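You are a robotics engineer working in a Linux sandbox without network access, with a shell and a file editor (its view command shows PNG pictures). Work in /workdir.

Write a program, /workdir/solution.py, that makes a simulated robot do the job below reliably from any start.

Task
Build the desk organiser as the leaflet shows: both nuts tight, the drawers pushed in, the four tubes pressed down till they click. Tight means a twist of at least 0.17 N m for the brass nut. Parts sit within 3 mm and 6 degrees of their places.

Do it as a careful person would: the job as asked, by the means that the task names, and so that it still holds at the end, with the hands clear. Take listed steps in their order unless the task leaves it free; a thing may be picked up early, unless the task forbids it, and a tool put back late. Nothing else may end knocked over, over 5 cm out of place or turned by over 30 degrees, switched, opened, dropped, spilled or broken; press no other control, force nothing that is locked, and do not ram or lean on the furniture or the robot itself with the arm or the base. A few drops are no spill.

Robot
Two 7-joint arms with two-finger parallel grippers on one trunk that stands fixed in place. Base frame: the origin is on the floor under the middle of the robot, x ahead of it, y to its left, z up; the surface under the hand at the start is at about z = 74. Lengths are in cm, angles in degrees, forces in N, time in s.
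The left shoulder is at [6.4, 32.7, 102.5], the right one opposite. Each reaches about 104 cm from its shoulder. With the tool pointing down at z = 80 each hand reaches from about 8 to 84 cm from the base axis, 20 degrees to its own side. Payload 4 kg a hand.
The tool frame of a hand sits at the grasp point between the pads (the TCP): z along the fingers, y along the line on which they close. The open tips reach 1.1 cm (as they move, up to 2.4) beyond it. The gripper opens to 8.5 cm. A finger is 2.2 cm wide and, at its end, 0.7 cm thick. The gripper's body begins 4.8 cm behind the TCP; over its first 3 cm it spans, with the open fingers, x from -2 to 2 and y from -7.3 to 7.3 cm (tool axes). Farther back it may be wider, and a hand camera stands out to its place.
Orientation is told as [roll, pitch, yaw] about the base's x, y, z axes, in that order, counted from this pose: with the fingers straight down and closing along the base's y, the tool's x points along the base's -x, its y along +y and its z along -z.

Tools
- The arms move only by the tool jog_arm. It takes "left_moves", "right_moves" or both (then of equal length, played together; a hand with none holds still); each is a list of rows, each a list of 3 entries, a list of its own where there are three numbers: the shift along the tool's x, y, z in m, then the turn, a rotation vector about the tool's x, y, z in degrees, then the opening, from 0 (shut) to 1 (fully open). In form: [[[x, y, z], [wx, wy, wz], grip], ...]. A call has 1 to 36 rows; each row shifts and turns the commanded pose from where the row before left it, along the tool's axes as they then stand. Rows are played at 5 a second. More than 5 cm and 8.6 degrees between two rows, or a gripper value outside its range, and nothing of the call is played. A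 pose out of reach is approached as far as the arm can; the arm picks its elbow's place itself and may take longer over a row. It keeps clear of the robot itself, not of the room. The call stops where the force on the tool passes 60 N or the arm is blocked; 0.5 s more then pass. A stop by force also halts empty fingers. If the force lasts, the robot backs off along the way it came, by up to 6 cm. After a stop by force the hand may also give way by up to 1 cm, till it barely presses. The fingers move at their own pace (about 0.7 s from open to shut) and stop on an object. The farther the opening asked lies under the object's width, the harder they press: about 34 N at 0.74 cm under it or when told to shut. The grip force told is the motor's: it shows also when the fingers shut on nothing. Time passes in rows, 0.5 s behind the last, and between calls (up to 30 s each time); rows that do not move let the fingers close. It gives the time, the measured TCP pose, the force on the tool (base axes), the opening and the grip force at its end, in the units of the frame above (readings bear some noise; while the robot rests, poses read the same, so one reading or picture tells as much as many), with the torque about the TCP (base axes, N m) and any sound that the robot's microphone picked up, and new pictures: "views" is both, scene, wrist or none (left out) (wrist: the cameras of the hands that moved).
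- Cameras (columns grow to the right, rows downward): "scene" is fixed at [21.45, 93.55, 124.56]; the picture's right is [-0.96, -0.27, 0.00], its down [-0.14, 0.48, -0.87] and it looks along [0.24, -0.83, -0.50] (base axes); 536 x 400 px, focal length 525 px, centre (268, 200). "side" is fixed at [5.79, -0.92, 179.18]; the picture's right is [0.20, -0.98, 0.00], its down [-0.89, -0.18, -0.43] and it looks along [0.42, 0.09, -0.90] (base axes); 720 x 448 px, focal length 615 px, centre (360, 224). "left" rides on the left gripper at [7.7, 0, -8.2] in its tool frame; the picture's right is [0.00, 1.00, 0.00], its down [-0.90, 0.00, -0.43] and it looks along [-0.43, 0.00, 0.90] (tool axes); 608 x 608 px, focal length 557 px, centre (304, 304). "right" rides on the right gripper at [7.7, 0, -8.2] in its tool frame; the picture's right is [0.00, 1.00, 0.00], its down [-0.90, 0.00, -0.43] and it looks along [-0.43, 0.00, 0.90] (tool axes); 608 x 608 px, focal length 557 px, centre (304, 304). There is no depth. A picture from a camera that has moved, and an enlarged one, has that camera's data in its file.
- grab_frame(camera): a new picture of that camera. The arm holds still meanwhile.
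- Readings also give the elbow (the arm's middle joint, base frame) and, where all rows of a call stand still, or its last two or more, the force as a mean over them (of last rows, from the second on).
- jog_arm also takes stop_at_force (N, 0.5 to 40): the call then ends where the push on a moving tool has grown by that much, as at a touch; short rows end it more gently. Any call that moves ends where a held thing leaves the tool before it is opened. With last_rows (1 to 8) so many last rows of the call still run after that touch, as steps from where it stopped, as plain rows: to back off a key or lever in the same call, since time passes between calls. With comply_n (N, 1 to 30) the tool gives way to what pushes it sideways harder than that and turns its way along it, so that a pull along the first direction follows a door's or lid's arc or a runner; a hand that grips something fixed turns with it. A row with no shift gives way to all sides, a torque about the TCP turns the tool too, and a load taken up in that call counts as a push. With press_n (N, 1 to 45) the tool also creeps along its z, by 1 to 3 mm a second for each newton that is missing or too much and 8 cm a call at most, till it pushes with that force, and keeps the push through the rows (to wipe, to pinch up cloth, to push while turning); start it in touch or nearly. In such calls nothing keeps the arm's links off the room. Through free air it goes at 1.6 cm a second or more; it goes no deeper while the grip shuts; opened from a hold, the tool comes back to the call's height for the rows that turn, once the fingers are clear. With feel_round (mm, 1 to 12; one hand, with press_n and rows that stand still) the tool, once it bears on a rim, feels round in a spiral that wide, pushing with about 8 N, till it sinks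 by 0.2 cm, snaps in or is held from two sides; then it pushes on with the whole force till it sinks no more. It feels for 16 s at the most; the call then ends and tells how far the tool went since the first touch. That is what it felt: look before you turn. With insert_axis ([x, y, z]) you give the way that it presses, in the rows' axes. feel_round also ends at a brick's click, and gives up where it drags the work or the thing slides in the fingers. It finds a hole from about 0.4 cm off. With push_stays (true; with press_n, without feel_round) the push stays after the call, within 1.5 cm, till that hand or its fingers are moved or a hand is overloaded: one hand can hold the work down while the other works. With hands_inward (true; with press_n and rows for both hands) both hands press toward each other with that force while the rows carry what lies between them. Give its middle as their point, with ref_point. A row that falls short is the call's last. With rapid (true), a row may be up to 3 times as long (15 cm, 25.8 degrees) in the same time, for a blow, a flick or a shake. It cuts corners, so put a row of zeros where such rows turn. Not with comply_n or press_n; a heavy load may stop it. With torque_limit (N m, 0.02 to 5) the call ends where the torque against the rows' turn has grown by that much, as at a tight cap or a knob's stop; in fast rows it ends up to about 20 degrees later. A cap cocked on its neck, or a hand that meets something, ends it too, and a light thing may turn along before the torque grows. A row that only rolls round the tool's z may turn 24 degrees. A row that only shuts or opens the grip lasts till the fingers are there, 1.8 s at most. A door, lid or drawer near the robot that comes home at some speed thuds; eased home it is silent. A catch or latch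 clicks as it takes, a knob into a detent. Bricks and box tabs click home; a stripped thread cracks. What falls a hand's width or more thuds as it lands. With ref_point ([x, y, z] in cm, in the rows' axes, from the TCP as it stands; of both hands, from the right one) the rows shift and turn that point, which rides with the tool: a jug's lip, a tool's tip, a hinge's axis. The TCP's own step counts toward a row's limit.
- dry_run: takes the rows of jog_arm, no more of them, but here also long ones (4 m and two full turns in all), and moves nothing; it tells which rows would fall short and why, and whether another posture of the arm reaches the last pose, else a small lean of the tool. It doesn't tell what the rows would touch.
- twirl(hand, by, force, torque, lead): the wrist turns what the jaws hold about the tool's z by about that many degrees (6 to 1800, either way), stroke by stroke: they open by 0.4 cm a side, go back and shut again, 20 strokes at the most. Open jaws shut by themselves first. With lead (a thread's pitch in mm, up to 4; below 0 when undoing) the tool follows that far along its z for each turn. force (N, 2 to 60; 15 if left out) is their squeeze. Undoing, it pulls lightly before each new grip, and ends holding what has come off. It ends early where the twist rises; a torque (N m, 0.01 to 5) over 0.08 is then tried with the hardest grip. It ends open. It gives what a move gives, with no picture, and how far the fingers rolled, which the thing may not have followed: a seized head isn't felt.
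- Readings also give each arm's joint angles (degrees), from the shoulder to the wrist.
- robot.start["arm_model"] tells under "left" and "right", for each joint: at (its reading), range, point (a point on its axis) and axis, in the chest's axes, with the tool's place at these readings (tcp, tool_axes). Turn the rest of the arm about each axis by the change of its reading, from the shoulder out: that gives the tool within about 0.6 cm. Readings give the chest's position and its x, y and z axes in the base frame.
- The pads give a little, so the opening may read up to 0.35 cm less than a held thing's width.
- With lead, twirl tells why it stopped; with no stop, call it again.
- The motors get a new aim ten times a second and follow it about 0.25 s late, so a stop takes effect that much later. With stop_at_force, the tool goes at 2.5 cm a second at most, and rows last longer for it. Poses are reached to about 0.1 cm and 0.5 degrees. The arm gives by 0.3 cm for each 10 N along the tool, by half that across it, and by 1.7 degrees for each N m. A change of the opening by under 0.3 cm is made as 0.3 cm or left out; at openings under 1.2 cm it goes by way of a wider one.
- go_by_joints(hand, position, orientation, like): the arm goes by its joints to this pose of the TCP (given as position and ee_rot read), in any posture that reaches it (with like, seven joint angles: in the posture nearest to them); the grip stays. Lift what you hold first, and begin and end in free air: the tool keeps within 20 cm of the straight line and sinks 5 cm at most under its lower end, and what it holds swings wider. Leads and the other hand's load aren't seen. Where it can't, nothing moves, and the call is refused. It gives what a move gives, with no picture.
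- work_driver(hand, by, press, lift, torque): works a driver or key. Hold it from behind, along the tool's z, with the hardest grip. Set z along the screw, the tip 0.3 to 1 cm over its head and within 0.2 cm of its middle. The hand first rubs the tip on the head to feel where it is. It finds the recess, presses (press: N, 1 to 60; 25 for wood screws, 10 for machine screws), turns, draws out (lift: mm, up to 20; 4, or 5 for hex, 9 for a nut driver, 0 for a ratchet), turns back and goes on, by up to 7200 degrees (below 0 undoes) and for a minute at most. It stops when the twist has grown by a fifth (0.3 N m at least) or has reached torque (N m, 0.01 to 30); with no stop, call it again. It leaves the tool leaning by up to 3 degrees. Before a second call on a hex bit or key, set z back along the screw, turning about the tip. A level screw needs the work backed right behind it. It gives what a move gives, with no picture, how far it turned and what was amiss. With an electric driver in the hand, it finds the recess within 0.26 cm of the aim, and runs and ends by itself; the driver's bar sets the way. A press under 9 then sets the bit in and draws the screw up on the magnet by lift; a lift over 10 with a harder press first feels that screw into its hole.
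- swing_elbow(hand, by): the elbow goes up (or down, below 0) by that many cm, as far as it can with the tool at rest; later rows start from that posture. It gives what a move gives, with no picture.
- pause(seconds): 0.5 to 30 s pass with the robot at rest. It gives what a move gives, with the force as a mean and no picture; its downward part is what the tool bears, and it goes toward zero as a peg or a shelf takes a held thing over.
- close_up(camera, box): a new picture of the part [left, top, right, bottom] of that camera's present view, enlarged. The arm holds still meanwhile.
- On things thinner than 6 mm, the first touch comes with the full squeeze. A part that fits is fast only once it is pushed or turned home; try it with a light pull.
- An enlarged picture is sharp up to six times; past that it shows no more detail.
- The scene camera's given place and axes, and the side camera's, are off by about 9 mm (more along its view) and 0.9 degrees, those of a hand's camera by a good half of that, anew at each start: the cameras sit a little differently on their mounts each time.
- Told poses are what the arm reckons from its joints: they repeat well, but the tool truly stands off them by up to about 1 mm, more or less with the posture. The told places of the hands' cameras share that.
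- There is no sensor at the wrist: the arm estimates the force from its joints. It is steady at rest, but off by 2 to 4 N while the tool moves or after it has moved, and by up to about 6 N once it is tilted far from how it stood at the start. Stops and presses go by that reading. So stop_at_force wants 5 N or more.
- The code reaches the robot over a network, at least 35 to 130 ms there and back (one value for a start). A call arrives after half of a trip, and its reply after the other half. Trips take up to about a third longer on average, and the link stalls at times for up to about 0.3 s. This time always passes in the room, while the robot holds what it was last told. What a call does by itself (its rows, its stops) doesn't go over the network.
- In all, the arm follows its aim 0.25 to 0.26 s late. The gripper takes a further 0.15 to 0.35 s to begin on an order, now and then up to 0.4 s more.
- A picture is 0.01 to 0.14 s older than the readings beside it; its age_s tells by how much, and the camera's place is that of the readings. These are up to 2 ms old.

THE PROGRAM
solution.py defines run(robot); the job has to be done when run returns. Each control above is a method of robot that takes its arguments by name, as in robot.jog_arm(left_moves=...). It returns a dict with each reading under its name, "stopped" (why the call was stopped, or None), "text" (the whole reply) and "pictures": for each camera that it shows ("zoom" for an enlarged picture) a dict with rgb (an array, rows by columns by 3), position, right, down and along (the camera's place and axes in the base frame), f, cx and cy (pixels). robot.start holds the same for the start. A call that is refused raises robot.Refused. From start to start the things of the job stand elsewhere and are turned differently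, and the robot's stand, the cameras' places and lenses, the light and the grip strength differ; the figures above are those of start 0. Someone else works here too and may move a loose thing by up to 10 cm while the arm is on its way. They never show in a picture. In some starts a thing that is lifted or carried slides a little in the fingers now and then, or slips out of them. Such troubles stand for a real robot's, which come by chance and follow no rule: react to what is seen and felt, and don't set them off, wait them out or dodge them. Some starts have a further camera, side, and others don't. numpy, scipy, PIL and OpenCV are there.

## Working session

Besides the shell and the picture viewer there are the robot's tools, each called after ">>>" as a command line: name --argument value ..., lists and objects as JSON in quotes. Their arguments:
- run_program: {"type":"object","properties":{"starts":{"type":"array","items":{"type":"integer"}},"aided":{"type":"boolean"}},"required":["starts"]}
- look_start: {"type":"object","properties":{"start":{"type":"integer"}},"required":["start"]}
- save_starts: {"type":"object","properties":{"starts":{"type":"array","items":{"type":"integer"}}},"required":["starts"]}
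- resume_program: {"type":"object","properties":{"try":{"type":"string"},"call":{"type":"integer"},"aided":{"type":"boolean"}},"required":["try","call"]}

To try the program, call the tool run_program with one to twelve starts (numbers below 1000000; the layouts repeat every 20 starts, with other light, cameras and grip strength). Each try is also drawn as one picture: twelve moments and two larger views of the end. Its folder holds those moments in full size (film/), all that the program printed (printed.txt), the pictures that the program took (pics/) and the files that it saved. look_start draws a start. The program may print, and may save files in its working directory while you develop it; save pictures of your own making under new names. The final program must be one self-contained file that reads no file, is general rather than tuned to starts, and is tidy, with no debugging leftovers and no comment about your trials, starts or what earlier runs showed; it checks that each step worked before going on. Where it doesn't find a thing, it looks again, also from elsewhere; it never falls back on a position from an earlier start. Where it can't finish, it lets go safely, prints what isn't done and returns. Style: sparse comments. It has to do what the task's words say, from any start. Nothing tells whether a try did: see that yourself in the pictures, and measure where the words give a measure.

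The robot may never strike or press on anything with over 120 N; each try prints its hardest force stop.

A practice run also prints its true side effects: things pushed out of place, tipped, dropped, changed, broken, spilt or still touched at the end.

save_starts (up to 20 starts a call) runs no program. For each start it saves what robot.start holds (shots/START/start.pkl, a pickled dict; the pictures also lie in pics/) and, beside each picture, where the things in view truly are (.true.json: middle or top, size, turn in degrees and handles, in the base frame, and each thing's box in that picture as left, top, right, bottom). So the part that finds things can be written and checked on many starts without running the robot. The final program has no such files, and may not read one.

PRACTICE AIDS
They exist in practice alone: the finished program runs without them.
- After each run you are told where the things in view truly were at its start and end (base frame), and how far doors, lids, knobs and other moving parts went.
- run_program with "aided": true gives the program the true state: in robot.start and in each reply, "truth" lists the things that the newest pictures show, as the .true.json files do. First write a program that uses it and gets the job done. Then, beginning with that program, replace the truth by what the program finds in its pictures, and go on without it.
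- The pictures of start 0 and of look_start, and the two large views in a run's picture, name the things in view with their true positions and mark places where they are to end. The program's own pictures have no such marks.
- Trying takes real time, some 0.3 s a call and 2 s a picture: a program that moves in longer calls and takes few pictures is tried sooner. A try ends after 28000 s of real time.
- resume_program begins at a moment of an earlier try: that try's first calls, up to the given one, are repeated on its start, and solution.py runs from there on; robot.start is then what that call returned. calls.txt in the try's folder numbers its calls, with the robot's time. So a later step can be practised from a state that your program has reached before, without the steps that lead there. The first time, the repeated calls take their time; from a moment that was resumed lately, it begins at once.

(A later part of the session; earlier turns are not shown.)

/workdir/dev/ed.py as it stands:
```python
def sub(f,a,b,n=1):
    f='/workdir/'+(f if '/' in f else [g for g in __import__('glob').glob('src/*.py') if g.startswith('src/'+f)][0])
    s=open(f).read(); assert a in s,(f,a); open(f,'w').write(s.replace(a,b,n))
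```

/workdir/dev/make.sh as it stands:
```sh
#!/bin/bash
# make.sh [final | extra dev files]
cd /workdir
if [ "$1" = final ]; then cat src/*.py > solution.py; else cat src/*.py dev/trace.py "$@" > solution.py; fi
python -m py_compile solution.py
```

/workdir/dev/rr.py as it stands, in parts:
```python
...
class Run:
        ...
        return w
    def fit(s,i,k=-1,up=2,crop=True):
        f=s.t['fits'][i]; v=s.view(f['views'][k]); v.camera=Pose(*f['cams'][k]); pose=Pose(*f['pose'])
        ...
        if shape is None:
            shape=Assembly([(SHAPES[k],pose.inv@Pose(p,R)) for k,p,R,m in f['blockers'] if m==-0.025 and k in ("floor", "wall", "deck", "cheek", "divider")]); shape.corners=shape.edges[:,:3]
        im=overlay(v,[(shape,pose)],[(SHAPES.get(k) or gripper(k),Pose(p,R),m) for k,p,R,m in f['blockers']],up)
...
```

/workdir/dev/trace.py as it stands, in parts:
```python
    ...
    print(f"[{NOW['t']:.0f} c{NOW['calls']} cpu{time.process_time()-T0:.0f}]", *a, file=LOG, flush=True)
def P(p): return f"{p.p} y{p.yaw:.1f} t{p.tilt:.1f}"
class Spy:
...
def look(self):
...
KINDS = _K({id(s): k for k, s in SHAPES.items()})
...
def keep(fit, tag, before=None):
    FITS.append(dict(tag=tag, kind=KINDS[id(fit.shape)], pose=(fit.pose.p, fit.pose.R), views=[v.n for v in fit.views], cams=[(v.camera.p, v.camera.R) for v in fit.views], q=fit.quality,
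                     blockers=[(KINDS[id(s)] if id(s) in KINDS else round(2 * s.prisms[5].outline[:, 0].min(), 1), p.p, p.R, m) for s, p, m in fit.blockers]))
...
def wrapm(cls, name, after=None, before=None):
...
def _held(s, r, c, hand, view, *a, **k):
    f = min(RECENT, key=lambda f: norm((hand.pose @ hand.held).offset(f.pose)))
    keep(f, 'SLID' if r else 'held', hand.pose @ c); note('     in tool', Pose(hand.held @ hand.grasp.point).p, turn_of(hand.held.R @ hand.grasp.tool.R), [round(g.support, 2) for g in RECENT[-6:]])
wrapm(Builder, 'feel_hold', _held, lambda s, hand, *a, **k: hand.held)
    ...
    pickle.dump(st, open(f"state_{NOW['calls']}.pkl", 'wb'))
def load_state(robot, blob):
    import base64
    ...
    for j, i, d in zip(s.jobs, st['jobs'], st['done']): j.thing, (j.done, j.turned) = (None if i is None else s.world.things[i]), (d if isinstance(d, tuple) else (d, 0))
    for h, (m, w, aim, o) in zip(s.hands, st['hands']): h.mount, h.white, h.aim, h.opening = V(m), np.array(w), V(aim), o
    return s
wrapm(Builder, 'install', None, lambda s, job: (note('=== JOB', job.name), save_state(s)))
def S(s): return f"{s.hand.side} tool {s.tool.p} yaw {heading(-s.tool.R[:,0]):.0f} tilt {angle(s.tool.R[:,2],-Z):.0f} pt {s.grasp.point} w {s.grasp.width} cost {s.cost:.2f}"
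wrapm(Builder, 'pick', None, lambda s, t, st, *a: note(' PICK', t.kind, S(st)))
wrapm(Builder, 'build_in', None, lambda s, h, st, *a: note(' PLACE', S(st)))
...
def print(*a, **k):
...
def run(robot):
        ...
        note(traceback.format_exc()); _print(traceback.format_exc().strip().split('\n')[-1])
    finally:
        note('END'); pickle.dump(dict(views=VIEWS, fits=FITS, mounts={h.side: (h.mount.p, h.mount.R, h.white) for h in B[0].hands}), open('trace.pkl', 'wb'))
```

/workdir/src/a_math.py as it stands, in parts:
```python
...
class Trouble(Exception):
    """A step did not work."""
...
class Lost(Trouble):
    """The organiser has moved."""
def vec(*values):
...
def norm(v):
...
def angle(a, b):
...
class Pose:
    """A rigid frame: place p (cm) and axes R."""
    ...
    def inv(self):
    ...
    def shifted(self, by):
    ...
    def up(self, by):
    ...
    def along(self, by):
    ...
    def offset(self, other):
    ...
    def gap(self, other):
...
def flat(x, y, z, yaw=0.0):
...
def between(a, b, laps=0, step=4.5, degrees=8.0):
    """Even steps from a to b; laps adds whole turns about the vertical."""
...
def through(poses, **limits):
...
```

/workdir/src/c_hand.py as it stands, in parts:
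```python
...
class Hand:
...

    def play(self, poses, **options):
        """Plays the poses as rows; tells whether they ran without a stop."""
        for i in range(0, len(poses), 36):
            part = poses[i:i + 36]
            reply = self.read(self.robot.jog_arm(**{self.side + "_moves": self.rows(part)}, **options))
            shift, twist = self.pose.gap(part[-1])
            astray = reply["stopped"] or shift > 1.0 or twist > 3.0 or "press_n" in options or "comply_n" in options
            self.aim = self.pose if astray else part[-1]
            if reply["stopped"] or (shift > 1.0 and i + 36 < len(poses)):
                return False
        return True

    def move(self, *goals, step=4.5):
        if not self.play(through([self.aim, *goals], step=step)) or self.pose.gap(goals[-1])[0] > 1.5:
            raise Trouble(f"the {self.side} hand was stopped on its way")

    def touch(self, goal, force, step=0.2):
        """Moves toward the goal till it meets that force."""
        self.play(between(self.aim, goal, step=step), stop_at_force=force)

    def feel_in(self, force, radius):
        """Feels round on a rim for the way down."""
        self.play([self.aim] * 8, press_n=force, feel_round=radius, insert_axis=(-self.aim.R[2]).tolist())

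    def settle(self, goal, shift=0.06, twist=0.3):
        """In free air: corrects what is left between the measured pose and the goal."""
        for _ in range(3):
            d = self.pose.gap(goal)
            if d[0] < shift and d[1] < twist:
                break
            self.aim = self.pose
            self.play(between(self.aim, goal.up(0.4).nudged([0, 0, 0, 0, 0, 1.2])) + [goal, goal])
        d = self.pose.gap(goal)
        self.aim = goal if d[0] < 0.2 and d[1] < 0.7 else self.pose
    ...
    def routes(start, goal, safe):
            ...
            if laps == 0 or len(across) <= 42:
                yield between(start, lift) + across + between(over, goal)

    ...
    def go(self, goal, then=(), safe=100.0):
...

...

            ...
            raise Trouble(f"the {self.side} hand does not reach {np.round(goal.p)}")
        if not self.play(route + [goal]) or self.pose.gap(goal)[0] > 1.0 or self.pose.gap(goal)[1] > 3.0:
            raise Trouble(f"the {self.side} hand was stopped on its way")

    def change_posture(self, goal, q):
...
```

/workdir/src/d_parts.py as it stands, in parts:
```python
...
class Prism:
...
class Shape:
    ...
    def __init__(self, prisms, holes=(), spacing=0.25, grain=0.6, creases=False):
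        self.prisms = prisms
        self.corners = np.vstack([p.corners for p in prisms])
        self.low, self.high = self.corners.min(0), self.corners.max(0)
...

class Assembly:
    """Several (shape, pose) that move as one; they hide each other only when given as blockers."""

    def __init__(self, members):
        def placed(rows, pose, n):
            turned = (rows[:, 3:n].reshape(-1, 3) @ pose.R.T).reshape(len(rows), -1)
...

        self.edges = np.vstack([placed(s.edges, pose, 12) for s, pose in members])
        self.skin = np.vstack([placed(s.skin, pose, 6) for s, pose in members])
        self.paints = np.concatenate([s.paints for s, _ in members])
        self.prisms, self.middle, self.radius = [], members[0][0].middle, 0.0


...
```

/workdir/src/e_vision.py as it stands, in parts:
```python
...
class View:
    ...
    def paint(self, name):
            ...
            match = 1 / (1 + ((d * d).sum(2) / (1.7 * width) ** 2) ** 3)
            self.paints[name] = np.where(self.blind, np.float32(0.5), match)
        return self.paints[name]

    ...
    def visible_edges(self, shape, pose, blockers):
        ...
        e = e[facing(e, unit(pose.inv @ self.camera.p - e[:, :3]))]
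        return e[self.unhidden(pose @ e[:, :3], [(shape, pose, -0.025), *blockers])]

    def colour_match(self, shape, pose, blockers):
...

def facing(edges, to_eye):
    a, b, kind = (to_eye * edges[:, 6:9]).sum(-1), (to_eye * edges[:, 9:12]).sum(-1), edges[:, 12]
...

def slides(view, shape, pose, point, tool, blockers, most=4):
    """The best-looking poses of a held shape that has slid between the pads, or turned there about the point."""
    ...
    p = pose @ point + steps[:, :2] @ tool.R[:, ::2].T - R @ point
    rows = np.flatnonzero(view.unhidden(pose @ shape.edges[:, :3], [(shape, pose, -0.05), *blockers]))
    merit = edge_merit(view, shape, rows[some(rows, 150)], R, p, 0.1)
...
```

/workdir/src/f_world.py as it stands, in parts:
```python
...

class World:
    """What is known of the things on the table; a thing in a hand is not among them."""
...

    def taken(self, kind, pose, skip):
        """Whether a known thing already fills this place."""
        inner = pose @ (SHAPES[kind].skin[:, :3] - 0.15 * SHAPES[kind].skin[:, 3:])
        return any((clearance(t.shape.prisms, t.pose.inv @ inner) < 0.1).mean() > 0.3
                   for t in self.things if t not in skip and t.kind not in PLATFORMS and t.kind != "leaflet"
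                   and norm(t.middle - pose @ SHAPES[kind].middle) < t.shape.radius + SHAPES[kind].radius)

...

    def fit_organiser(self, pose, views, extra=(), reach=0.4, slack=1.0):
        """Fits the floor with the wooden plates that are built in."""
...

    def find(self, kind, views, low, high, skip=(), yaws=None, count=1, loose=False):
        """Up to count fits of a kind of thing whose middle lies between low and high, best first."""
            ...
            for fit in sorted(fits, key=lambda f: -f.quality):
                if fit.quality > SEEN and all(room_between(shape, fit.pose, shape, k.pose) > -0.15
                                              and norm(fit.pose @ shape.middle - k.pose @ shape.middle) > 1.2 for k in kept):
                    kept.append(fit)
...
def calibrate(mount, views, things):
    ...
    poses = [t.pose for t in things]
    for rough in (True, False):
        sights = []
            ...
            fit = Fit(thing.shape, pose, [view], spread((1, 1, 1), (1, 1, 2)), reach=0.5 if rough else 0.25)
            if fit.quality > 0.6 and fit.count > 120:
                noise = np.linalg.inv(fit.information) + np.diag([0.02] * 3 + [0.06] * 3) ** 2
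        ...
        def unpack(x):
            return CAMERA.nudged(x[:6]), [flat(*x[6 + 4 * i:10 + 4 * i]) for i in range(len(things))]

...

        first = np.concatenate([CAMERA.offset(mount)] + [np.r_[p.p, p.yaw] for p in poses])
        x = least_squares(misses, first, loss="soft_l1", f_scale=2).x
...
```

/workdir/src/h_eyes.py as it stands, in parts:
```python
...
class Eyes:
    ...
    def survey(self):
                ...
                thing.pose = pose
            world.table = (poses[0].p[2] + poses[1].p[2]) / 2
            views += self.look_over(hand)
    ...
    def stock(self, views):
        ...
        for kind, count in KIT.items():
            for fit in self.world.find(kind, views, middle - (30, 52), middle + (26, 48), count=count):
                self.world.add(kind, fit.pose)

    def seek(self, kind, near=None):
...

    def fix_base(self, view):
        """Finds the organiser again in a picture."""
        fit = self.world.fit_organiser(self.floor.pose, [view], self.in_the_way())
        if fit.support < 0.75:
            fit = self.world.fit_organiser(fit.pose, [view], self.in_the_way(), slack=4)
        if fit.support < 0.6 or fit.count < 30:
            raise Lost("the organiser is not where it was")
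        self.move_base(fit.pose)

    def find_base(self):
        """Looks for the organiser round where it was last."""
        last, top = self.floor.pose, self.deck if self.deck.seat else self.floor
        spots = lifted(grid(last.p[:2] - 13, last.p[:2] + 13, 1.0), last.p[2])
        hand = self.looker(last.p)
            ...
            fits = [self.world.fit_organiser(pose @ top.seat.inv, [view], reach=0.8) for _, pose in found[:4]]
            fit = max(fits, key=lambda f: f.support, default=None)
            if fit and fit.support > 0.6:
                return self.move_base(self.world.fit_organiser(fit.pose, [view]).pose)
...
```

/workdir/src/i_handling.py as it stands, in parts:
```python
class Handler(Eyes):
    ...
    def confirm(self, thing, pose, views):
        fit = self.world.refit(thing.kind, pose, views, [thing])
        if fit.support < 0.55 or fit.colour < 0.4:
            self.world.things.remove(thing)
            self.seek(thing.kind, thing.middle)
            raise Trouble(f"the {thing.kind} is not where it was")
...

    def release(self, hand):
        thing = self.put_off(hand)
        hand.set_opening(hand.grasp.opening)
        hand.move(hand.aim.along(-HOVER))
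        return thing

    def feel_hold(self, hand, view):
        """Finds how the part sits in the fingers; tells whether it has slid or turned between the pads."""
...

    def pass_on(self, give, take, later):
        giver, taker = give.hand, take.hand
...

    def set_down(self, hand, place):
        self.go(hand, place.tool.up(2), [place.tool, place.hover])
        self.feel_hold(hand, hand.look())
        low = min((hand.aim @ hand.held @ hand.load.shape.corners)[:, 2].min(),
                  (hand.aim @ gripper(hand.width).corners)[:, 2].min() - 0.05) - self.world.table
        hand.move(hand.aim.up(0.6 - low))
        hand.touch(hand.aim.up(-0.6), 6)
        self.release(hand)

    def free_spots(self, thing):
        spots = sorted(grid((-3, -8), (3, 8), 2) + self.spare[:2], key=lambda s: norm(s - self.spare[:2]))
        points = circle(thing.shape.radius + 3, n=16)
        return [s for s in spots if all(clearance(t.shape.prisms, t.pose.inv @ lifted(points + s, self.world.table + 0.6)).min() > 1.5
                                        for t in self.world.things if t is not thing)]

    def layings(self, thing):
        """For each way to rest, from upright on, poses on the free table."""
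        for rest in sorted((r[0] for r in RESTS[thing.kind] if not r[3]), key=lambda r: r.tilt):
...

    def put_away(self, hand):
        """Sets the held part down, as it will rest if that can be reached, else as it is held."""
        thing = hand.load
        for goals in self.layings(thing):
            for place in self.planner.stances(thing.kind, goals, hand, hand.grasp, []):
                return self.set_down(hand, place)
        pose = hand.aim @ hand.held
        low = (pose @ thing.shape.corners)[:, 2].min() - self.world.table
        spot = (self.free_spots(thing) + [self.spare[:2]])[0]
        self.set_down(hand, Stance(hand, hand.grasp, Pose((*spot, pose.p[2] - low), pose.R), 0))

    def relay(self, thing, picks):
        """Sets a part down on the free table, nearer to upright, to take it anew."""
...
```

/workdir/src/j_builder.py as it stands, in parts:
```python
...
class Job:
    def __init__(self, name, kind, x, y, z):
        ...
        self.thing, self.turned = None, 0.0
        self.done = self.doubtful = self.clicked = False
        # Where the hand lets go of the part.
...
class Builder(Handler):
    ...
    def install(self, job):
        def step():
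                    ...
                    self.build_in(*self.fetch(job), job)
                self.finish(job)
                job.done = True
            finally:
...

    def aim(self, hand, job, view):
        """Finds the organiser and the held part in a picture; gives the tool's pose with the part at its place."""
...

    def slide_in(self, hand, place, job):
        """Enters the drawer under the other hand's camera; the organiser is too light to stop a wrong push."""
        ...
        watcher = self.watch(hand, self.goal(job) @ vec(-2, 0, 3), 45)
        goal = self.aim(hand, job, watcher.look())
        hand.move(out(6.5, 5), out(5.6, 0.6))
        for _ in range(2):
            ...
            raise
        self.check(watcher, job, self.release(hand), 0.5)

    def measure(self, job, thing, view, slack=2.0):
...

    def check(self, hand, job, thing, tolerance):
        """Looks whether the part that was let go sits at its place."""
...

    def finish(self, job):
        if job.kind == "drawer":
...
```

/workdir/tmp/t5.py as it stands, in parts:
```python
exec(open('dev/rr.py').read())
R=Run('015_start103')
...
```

View /workdir/tmp/a.png

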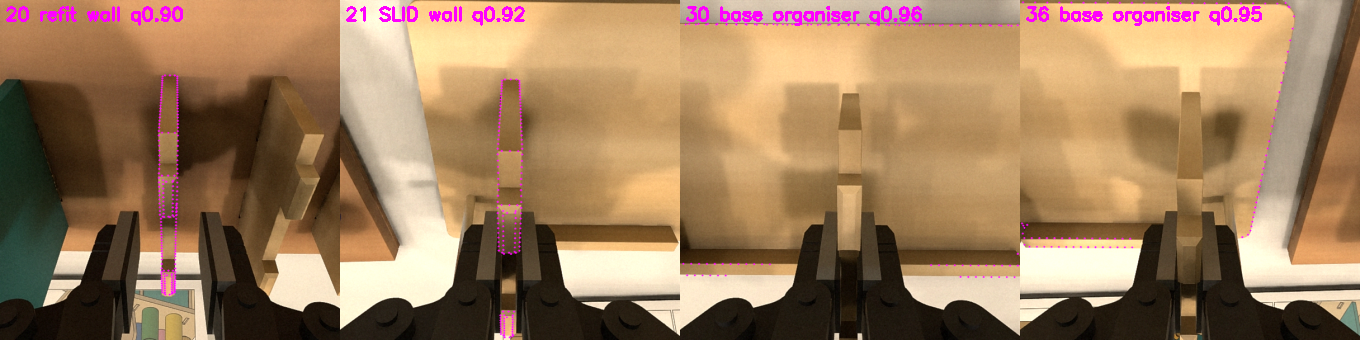

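```bash
cd /workdir && cat > tmp/e1.py <<'EOF'
exec(open('dev/ed.py').read())
def cut(f,a,b,new):
    import glob
    f=[g for g in glob.glob('src/*.py') if g.startswith('src/'+f)][0]; s=open(f).read(); i=s.index(a); j=s.index(b,i+1) if b else len(s)
    open(f,'w').write(s[:i]+new+s[j:])
open('dev/ed.py','a').write('''
def cut(f,a,b,new):
    import glob
    f=[g for g in glob.glob('/workdir/src/*.py') if g.startswith('/workdir/src/'+f)][0]; s=open(f).read(); i=s.index(a); j=s.index(b,i+1) if b else len(s)
    open(f,'w').write(s[:i]+new+s[j:])
''')
# hand
cut('c','    def play(self','    def feel_in','''    def play(self, poses, **options):
        """Plays the poses as rows; tells whether they ran without a stop."""
        for i in range(0, len(poses), 36):
            part = poses[i:i + 36]
            reply = self.read(self.robot.jog_arm(**{self.side + "_moves": self.rows(part)}, **options))
            if reply["stopped"] or "press_n" in options or (i + 36 < len(poses) and self.pose.gap(part[-1])[0] > 2.0):
                self.aim = self.pose
                return False
            self.aim = part[-1]
        return True

    def travel(self, poses):
        """Plays poses through free air and makes sure of the last."""
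        for _ in range(2):
            ran = self.play(poses)
            shift, twist = self.pose.gap(poses[-1])
            if shift > 0.18 or twist > 0.8:
                self.aim = self.pose
            if not ran or (shift < 0.35 and twist < 1.5):
                break
            poses = between(self.aim, poses[-1], step=2) + poses[-1:]
        if not ran or shift > 1.0 or twist > 3.0:
            raise Trouble(f"the {self.side} hand was stopped on its way")

    def move(self, *goals, step=3.0):
        self.travel(through([self.aim, *goals], step=step))

    def touch(self, goal, force, step=0.2):
        """Moves toward the goal till it meets that force, and lets up where it has not got there."""
        if self.play(between(self.aim, goal, step=step), stop_at_force=force) and norm(self.pose.p - goal.p) > 0.4:
            self.play(between(goal, Pose(self.pose.p, goal.R)))

''')
sub('c','''        if not self.play(route + [goal]) or self.pose.gap(goal)[0] > 1.0 or self.pose.gap(goal)[1] > 3.0:
            raise Trouble(f"the {self.side} hand was stopped on its way")
''','''        self.travel(route + [goal])
''')
sub('c','across + between(over, goal)','across + between(over, goal, step=2.5)')
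# self occlusion
sub('d','''        self.prisms = prisms
        self.corners''','''        self.prisms, self.members = prisms, [(self, Pose())]
        self.corners''')
cut('d','class Assembly','        def placed','''class Assembly:
    """Several (shape, pose) that move as one; only those shown are sampled, but all hide what is behind them."""

    def __init__(self, shown, others):
''')
sub('d','in members])\n        self.skin','in shown])\n        self.skin')
sub('d','6) for s, pose in members])','6) for s, pose in shown])')
sub('d','for s, _ in members])','for s, _ in shown])')
sub('d','self.prisms, self.middle, self.radius = [], members[0][0].middle, 0.0','self.members, self.middle, self.radius = shown + others, shown[0][0].middle, shown[0][0].radius')
sub('e','[(shape, pose, -0.025), *blockers])]','[*itself(shape, pose), *blockers])]')
sub('e','[(shape, pose, -0.025), *blockers])\n','[*itself(shape, pose), *blockers])\n')
sub('e','[(shape, pose, -0.05), *blockers]','[*itself(shape, pose), *blockers]')
sub('e','def facing(','''def itself(shape, pose):
    return [(member, pose @ place, -0.025) for member, place in shape.members]


def facing(''')
sub('e','''            self.paints[name] = np.where''','''            if name == "brass":
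                glare = (self.smooth[..., 1] > 1.55 * self.white[1]) & (self.chroma[..., 1] > 0.08) & (self.chroma[..., 0] < 0.1)
                match = np.maximum(match, np.float32(0.8) * glare)
            self.paints[name] = np.where''')
cut('e','def slides(',None,'''def best_of(view, shape, pose, R, p, steps, blockers, slack, most=4):
    """Those of the poses (R, p) near a pose whose edges match best, and whose steps from it differ by more than one."""
    rows = np.flatnonzero(view.unhidden(pose @ shape.edges[:, :3], [*itself(shape, pose), *blockers]))
    merit = edge_merit(view, shape, rows[some(rows, 200)], R, p, slack)
    best = []
    for i in np.argsort(-merit)[:300]:
        if len(best) < most and all(norm(steps[i] - steps[k]) > 1 for k in best):
            best.append(i)
    return [Pose(p[i], R[i]) for i in best]


def slides(view, shape, pose, point, tool, blockers):
    """The best-looking poses of a held shape that has slid down between the pads, or turned there about the point."""
    steps = np.array([s for s in itertools.product(np.arange(-0.9, 1, 0.15), np.arange(0, 1.9, 0.15), np.arange(-24, 25, 3))
                      if abs(s[0]) < 0.2 + 0.6 * s[1]])
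    R = Rotation.from_rotvec(np.outer(steps[:, 2], tool.R[:, 1]), degrees=True).as_matrix() @ pose.R
    p = pose @ point + steps[:, :2] @ tool.R[:, ::2].T - R @ point
    return best_of(view, shape, pose, R, p, steps / (0.35, 0.35, 7), blockers, 0.1)


def shoves(view, shape, pose, blockers):
    """The best-looking poses of a shape that has been pushed a little way over the table."""
    point = view.on_level(view.centre, pose.p[2] + 4)[0]
    steps = np.array(list(itertools.product(np.arange(-1.4, 1.5, 0.2), np.arange(-1.4, 1.5, 0.2), np.arange(-7.5, 8, 1.5))))
    R = Rotation.from_rotvec(np.outer(steps[:, 2], Z), degrees=True).as_matrix()
    p = point + lifted(steps[:, :2], 0) + R @ (pose.p - point)
    return best_of(view, shape, pose, R @ pose.R, p, steps / (0.5, 0.5, 3.5), blockers, 0.12)
''')
cut('f','    def taken(','    def fit(','''    def taken(self, kind, pose, skip):
        """Whether a known thing already fills this place."""
        return any(overlap(SHAPES[kind], pose, t.shape, t.pose)
                   for t in self.things if t not in skip and t.kind not in PLATFORMS and t.kind != "leaflet")

''')
sub('f','class World:','''def overlap(a, pose_a, b, pose_b):
    if norm(pose_a @ a.middle - pose_b @ b.middle) > a.radius + b.radius:
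        return False
    inner = (pose_b.inv @ pose_a) @ (a.skin[:, :3] - 0.15 * a.skin[:, 3:])
    return (clearance(b.prisms, inner) < 0.1).mean() > 0.3


class World:''')
sub('f','''all(room_between(shape, fit.pose, shape, k.pose) > -0.15
                                              and norm(fit.pose @ shape.middle - k.pose @ shape.middle) > 1.2 for k in kept):''','''not any(room_between(shape, fit.pose, shape, k.pose) < -0.15
                                                  or overlap(shape, fit.pose, shape, k.pose) for k in kept):''')
cut('f','    def fit_organiser','    def find(','''    def organiser(self):
        """The floor with what is built in, and the other things as blockers."""
        built = [t for t in self.things if t.seat]
        plates = [t for t in built if t.kind in ("floor", "wall", "deck", "cheek", "divider")]
        shape = Assembly([(t.shape, t.seat) for t in plates], [(t.shape, t.seat) for t in built if t not in plates])
        return shape, self.blockers(built)

    def fit_organiser(self, pose, views, extra=(), reach=0.4, slack=1.0):
        shape, blockers = self.organiser()
        prior = spread((0.6, 0.6, 0.06 * slack), (0.15 * slack, 0.15 * slack, 2), pose.R.T)
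        return Fit(shape, pose, views, prior, blockers + list(extra), reach, flat(*pose.p[:2], self.table, pose.yaw))

''')
sub('f','for rough in (True, False):','for rough in (True, True, False):')
sub('f','if fit.quality > 0.6 and fit.count > 120:','if fit.quality > 0.7 and fit.count > 120:')
sub('f','[flat(*x[6 + 4 * i:10 + 4 * i]) for i in range(len(things))]','[flat(a, b, x[6], yaw) for a, b, yaw in x[7:].reshape(-1, 3)]')
sub('f','[CAMERA.offset(mount)] + [np.r_[p.p, p.yaw] for p in poses])','[CAMERA.offset(mount), poses[0].p[2:]] + [np.r_[p.p[:2], p.yaw] for p in poses])')
sub('h','world.table = (poses[0].p[2] + poses[1].p[2]) / 2','world.table = poses[0].p[2]')
cut('h','    def fix_base','    def find_base','''    def fix_base(self, view):
        """Finds the organiser again in a picture."""
        world, extra = self.world, self.in_the_way()
        fit = world.fit_organiser(self.floor.pose, [view], extra)
        if fit.support < 0.8:
            fits = [world.fit_organiser(pose, [view], extra, 0.25) for pose in shoves(view, fit.shape, self.floor.pose, fit.blockers)]
            best = max(fits + [world.fit_organiser(fit.pose, [view], extra, slack=4)], key=lambda f: f.support)
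            fit = best if best.support > fit.support + 0.05 else fit
        if fit.support < 0.62 or fit.count < 20:
            raise Lost("the organiser is not where it was")
        self.move_base(fit.pose)

''')
sub('h','''            fit = max(fits, key=lambda f: f.support, default=None)
            if fit and fit.support > 0.6:''','''            fit = max(fits, key=lambda f: f.support, default=None)
            if fit and fit.support > 0.72:''')
sub('h','''            for fit in self.world.find(kind, views, middle - (30, 52), middle + (26, 48), count=count):
                self.world.add(kind, fit.pose)
''','''            for loose in (False, True):
                missing = count - len(self.world.all(kind))
                for fit in self.world.find(kind, views, middle - (30, 52), middle + (26, 48), count=missing, loose=loose) if missing else ():
                    self.world.add(kind, fit.pose)
''')
sub('i','''        fit = self.world.refit(thing.kind, pose, views, [thing])
''','''        fit = self.world.refit(thing.kind, pose, views, [thing])
        if fit.support < 0.75:
            fit = max(fit, self.world.refit(thing.kind, pose, views[-1:], [thing]), key=lambda f: f.support)
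''')
cut('i','    def feel_hold','    def pass_on','''    def feel_hold(self, hand, view, doubt=0.0):
        """Finds how the part sits in the fingers; tells whether it has slid or turned between the pads."""
        own = norm(view.tool.p - hand.pose.p) < 1
        tool = view.tool if own else hand.pose
        shape, pose, point = hand.load.shape, tool @ hand.held, hand.grasp.point
        blockers = [] if own else self.in_the_way(loads=False) + self.world.blockers()

        def fitted(start, down, swing):
            about = np.eye(6)
            about[:3, 3:] = -np.radians(np.cross(np.eye(3), point))
            prior = spread(vec(0.1, 0.06, down) + doubt, (0.7, swing, 0.5), (tool.inv @ start).R.T)
            if hand.load.kind in ROUND:
                prior[3:, 3:] += 10 * np.outer(ROUND[hand.load.kind], ROUND[hand.load.kind])
            return Fit(shape, start, [view], about.T @ prior @ about, blockers, 0.25 + doubt)

        stayed = fitted(pose, 0.07, 1.5)
        fits = [fitted(p, 0.25, 4) for p in slides(view, shape, pose, point, tool, blockers)]
        fits = [f for f in fits if f.support > stayed.support + 0.06
                and (not own or (f.pose @ point - pose @ point) @ tool.R[:, 2] > -0.06)]
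        fit = max(fits, key=lambda f: f.support, default=stayed)
        if fit.support < 0.5:
            raise Trouble(f"the {hand.load.kind} is not made out in the fingers")
        hand.held = tool.inv @ fit.pose
        return fit is not stayed

    def look_at_hold(self, hand, target):
        """Lets the other hand's camera see the held part from the side, with the organiser as the mark."""
        view, base = self.watch(hand, target, 70).look(), self.floor.pose
        self.fix_base(view)
        shift = base @ self.floor.pose.inv
        if norm(shift @ target - target) < 0.4:
            view.tool, view.camera = shift @ view.tool, shift @ view.camera
            self.move_base(base)
            self.feel_hold(hand, view)
        else:
            self.feel_hold(hand, view, 0.1)

''')
cut('i','    def release(','    def feel_hold','''    def let_go(self, hand):
        hand.set_opening(hand.grasp.opening)
        hand.move(hand.aim.along(-HOVER))

''')
sub('i','        self.release(hand)\n','        self.put_off(hand)\n        self.let_go(hand)\n')
cut('i','    def free_spots','    def layings','''    def free_spots(self, thing):
        """Places on the bare table in front of the organiser with room for the thing and the fingers, nearest first."""
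        spots = sorted(grid((-6, -12), (4, 12), 2) + self.spare[:2], key=lambda s: norm((s - self.spare[:2]) * (2, 1)))
        points = np.vstack([circle(r * (thing.shape.radius + 2), n=16) for r in (0.3, 0.65, 1)])
        return [s for s in spots if all(clearance(t.shape.prisms, t.pose.inv @ lifted(points + s, self.world.table + 0.6)).min() > 0.5
                                        for t in self.world.things if t is not thing)]

''')
cut('i','    def put_away','    def relay','''    def put_away(self, hand):
        """Sets the held part down where it came from or on the free table."""
        thing = hand.load
        pose = hand.aim @ hand.held
        low = (pose @ thing.shape.corners)[:, 2].min() - self.world.table
        as_held = [Pose((*spot, pose.p[2] - low), pose.R) for spot in self.free_spots(thing)[:3]]
        for goals in [[thing.pose], *self.layings(thing), as_held]:
            for place in self.planner.stances(thing.kind, goals, hand, hand.grasp, []):
                return self.set_down(hand, place)
        raise Trouble(f"there is no place to set the {thing.kind} down")

''')
cut('i','    def set_down','    def free_spots','''    def set_down(self, hand, place):
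        self.go(hand, place.tool.up(3), [place.tool, place.hover])
        self.feel_hold(hand, hand.look())
        below = (place.pose @ hand.load.shape.corners)[:, 2].min()
        low = min((hand.aim @ hand.held @ hand.load.shape.corners)[:, 2].min() - below,
                  (hand.aim @ gripper(hand.width).corners)[:, 2].min() - self.world.table - 0.05)
        hand.move(hand.aim.up(1.0 - low))
        hand.touch(hand.aim.up(-1.0), 7)
        self.put_off(hand)
        self.let_go(hand)

''')
# builder
cut('j','    def aim(self','    def slide_in','''    def aim(self, hand, job, view, doubt=0.0):
        """Finds the organiser and the held part in a picture; gives the tool's pose with the part at its place."""
        job.doubtful |= self.feel_hold(hand, view, doubt)
        self.fix_base(view)
        return self.tool_for(job, hand, hand.pose @ hand.held)

    def tool_for(self, job, hand, near):
        return min((self.goal(job) @ k for k in likenesses(job.kind)), key=lambda p: p.gap(near)[1]) @ hand.held.inv

    def build_in(self, hand, place, job):
        if job.kind == "drawer":
            return self.slide_in(hand, place, job)
        entry = {"deck": 1.8, "nut": 0.9, "reel": 1.7}.get(job.kind, 0.8)
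        force, rest = {"nut": (6, 0.68), "reel": (6, 0.25)}.get(job.kind, (14, 0.25))
        # From here the part does not hide the places that it goes into.
        over = {"deck": vec(4, 0, 6), "wall": vec(0, -2 if job.seat.p[1] > 5 else 2, 3.2)}.get(job.kind, (entry + 2) * Z)
        self.go(hand, self.tool_for(job, hand, place.pose).shifted(self.floor.pose.R @ over), self.path_of(job, place)[1:])
        goal = self.aim(hand, job, hand.look())
        hand.move(goal.up(over[2]), goal.up(entry + 1.2))
        if job.doubtful and job.kind != "nut":
            self.look_at_hold(hand, self.goal(job).p + 2 * Z)
            goal = self.tool_for(job, hand, hand.pose @ hand.held)
        hand.settle(goal.up(entry + 0.4))
        clicks = hand.clicks
        for push in (lambda: hand.touch(goal.up(-0.3), force), lambda: hand.touch(goal.up(-0.5), force + 3),
                     lambda: hand.feel_in(force, 3)):
            push()
            if hand.pose.p[2] - goal.p[2] < rest or hand.clicks > clicks:
                break
        else:
            raise Trouble(f"the {job.kind} does not go into its place")
        if job.kind in TUBE_LENGTHS:
            if hand.clicks == clicks:
                hand.touch(hand.aim.up(-1.5), 30, 0.15)
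            job.clicked = hand.clicks > clicks
        self.enter(job, hand)
        if job.kind == "nut":
            self.twirl(hand, job, 360, SNUG)
        else:
            self.let_go(hand)
        self.check(job, hand.look())

    def enter(self, job, hand):
        """Counts the held part as built in."""
        job.thing, job.turned, job.checked = self.put_off(hand), 0.0, False
        job.thing.seat = job.first
        self.move_base(self.floor.pose)

''')
sub('j','''        self.check(watcher, job, self.release(hand), 0.5)
''','''        self.enter(job, hand)
        self.let_go(hand)
        self.check(job, watcher.look())
''')
sub('j','goal = self.aim(hand, job, watcher.look())\n        hand.move','goal = self.aim(hand, job, watcher.look(), 0.1)\n        hand.move')
sub('j','goal = self.aim(hand, job, watcher.look())\n            hand.settle','goal = self.aim(hand, job, watcher.look(), 0.1)\n            hand.settle')
cut('j','    def check(','    def finish','''    def check(self, job, view):
        """Looks whether the part that was let go sits at its place."""
        self.fix_base(view)
        fit, off = self.measure(job, job.thing, view)
        miss = norm(off.p + job.seat.p - job.first.p)
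        job.checked = job.clicked or (fit.support > 0.55 and miss < {"nut": 0.45, "drawer": 0.5}.get(job.kind, 0.25) and off.tilt < 4)
        if not job.checked:
            job.thing.seat, job.thing.pose, job.thing = None, fit.pose, None
            raise Trouble(f"the {job.kind} does not sit at its place")

''')
sub('j','''                self.finish(job)
                job.done''','''                if not job.checked:
                    self.check(job, self.look_at(self.looker(job.thing.middle), job.thing.middle, 28, 0, -5))
                self.finish(job)
                job.done''')
sub('j','self.done = self.doubtful = self.clicked = False','self.done = self.doubtful = self.checked = self.clicked = False')
sub('j','''            finally:
                job.doubtful = not job.done
''','''            finally:
                job.doubtful = True
''')
sub('dev/trace.py',"""    for h, (m, w, aim, o) in""","""    for j in s.jobs: j.checked = bool(j.thing)
    for h, (m, w, aim, o) in""")
sub('dev/rr.py',"""            shape=Assembly([(SHAPES[k],pose.inv@Pose(p,R)) for k,p,R,m in f['blockers'] if m==-0.025 and k in ("floor", "wall", "deck", "cheek", "divider")]); shape.corners=shape.edges[:,:3]""",
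"""            ms=[(k,SHAPES[k],Pose(p,R)) for k,p,R in f['members']]; pl=("floor", "wall", "deck", "cheek", "divider")
            shape=Assembly([m[1:] for m in ms if m[0] in pl],[m[1:] for m in ms if m[0] not in pl]); shape.corners=shape.edges[:,:3]""")
sub('dev/trace.py',"q=fit.quality,","q=fit.quality, before=before and (before.p, before.R), members=[(KINDS[id(s)], p.p, p.R) for s, p in fit.shape.members],")
sub('dev/trace.py',"RECENT[-6:]","RECENT[-5:]")
EOF
python tmp/e1.py && dev/make.sh && cat > dev/off.py <<'EOF'
# offline: B=state('015_start104',174) gives a Builder on a fake robot
exec(open('/workdir/dev/rr.py').read())
import base64,re
class FakeRobot:
    class Refused(Exception): pass
    def __init__(s,n): s.start=pickle.load(open(f'/workdir/shots/{n%20}/start.pkl','rb'))
_t=open('/workdir/dev/trace.py').read()
exec(_t[_t.index('def load_state'):_t.index("wrapm(Builder, 'install'")])
exec(_t[_t.index('def S(s)'):_t.index("wrapm(Builder, 'pick'")])
def P(p): return f"{p.p} y{p.yaw:.1f} t{p.tilt:.1f}"
def state(run,call):
    d=sorted(glob.glob(f'/workdir/runs/{run}*'))[0]; n=int(re.search(r'start(\d+)',d)[1])
    return load_state(FakeRobot(n),base64.b64encode(open(f'{d}/state_{call}.pkl','rb').read()))
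EOF
python tmp/t5.py | tail -9; cat > tmp/t6.py <<'EOF'
exec(open('dev/off.py').read())
B=state('015_start104',174)
nut=[t for t in B.world.all('nut') if not t.seat][0]; print(P(nut.pose))
for g in grasps('nut'): print(round(angle(g.tool.R[:,2],-Z)), end=' ')
picks=B.planner.picks(nut); print(); [print(S(p)) for p in picks]
print(B.free_spots(nut)[:3])
for goals in B.layings(nut): print(len(goals),goals[0].tilt,[(S(a),S(b)) for a,b in B.planner.direct(nut,picks,goals,fine=False)[:1]])
EOF
python tmp/t6.py
```

```text
7 floor [61.5   1.1  73.97] -> [61.51  1.11 73.94] -0.1 0.1 q0.98 s0.98 n440
7 deck [45.    1.12 73.97] -> [44.99  1.14 73.98] -0.1 0.1 q0.98 s0.99 n592
8 floor [61.5   1.1  73.97] -> [61.52  1.08 73.99] -0.1 0.1 q0.92 s0.93 n473
8 deck [45.    1.12 73.97] -> [45.02  1.09 73.98] -0.1 0.1 q0.99 s0.99 n565
9 floor [61.5   1.1  73.97] -> [61.51  1.14 73.94] -0.1 0.0 q0.98 s0.98 n437
9 deck [45.    1.12 73.97] -> [45.    1.15 73.96] -0.1 0.1 q0.98 s0.99 n552
10 floor [61.5   1.1  73.97] -> [61.51  1.08 73.93] -0.1 0.1 q0.96 s0.96 n398
10 deck [45.    1.12 73.97] -> [45.    1.11 73.99] -0.1 0.0 q0.98 s0.99 n515
[-0.19  0.09  1.58  0.   -0.07  0.17] [array([61.5 ,  1.1 , 73.97]), array([45.  ,  1.13, 73.97])] 4
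[40.18 48.16 76.81] y-0.0 t179.9
0 0 15 15 35 35 45 45 55 55 127 127 135 135 
[array([39.94, 11.  ]), array([39.94,  9.  ]), array([39.94, 13.  ])]
16 0.00011459665254114654 []
16 90.0 []
16 179.99988540334746 []
```

```bash
cd /workdir && ls && wc -l src/*.py && cat dev/make.sh && ls runs | tail -30
```

```text
__pycache__
dev
pics
runs
shots
solution.py
src
start0
tmp
   132 src/a_math.py
    83 src/b_arm.py
   191 src/c_hand.py
   244 src/d_parts.py
   328 src/e_vision.py
   208 src/f_world.py
   159 src/g_grasps.py
   177 src/h_eyes.py
   160 src/i_handling.py
   372 src/j_builder.py
  2054 total
#!/bin/bash
# make.sh [final | extra dev files]
cd /workdir
if [ "$1" = final ]; then cat src/*.py > solution.py; else cat src/*.py dev/trace.py "$@" > solution.py; fi
python -m py_compile solution.py
002_start0
003_start0
004_start0
005_start0
006_start0
007_start0
008_start0
009_start0
010_start0
011_start0
012_start0
013_start0
014_start0
015_start101
015_start102
015_start103
015_start104
```

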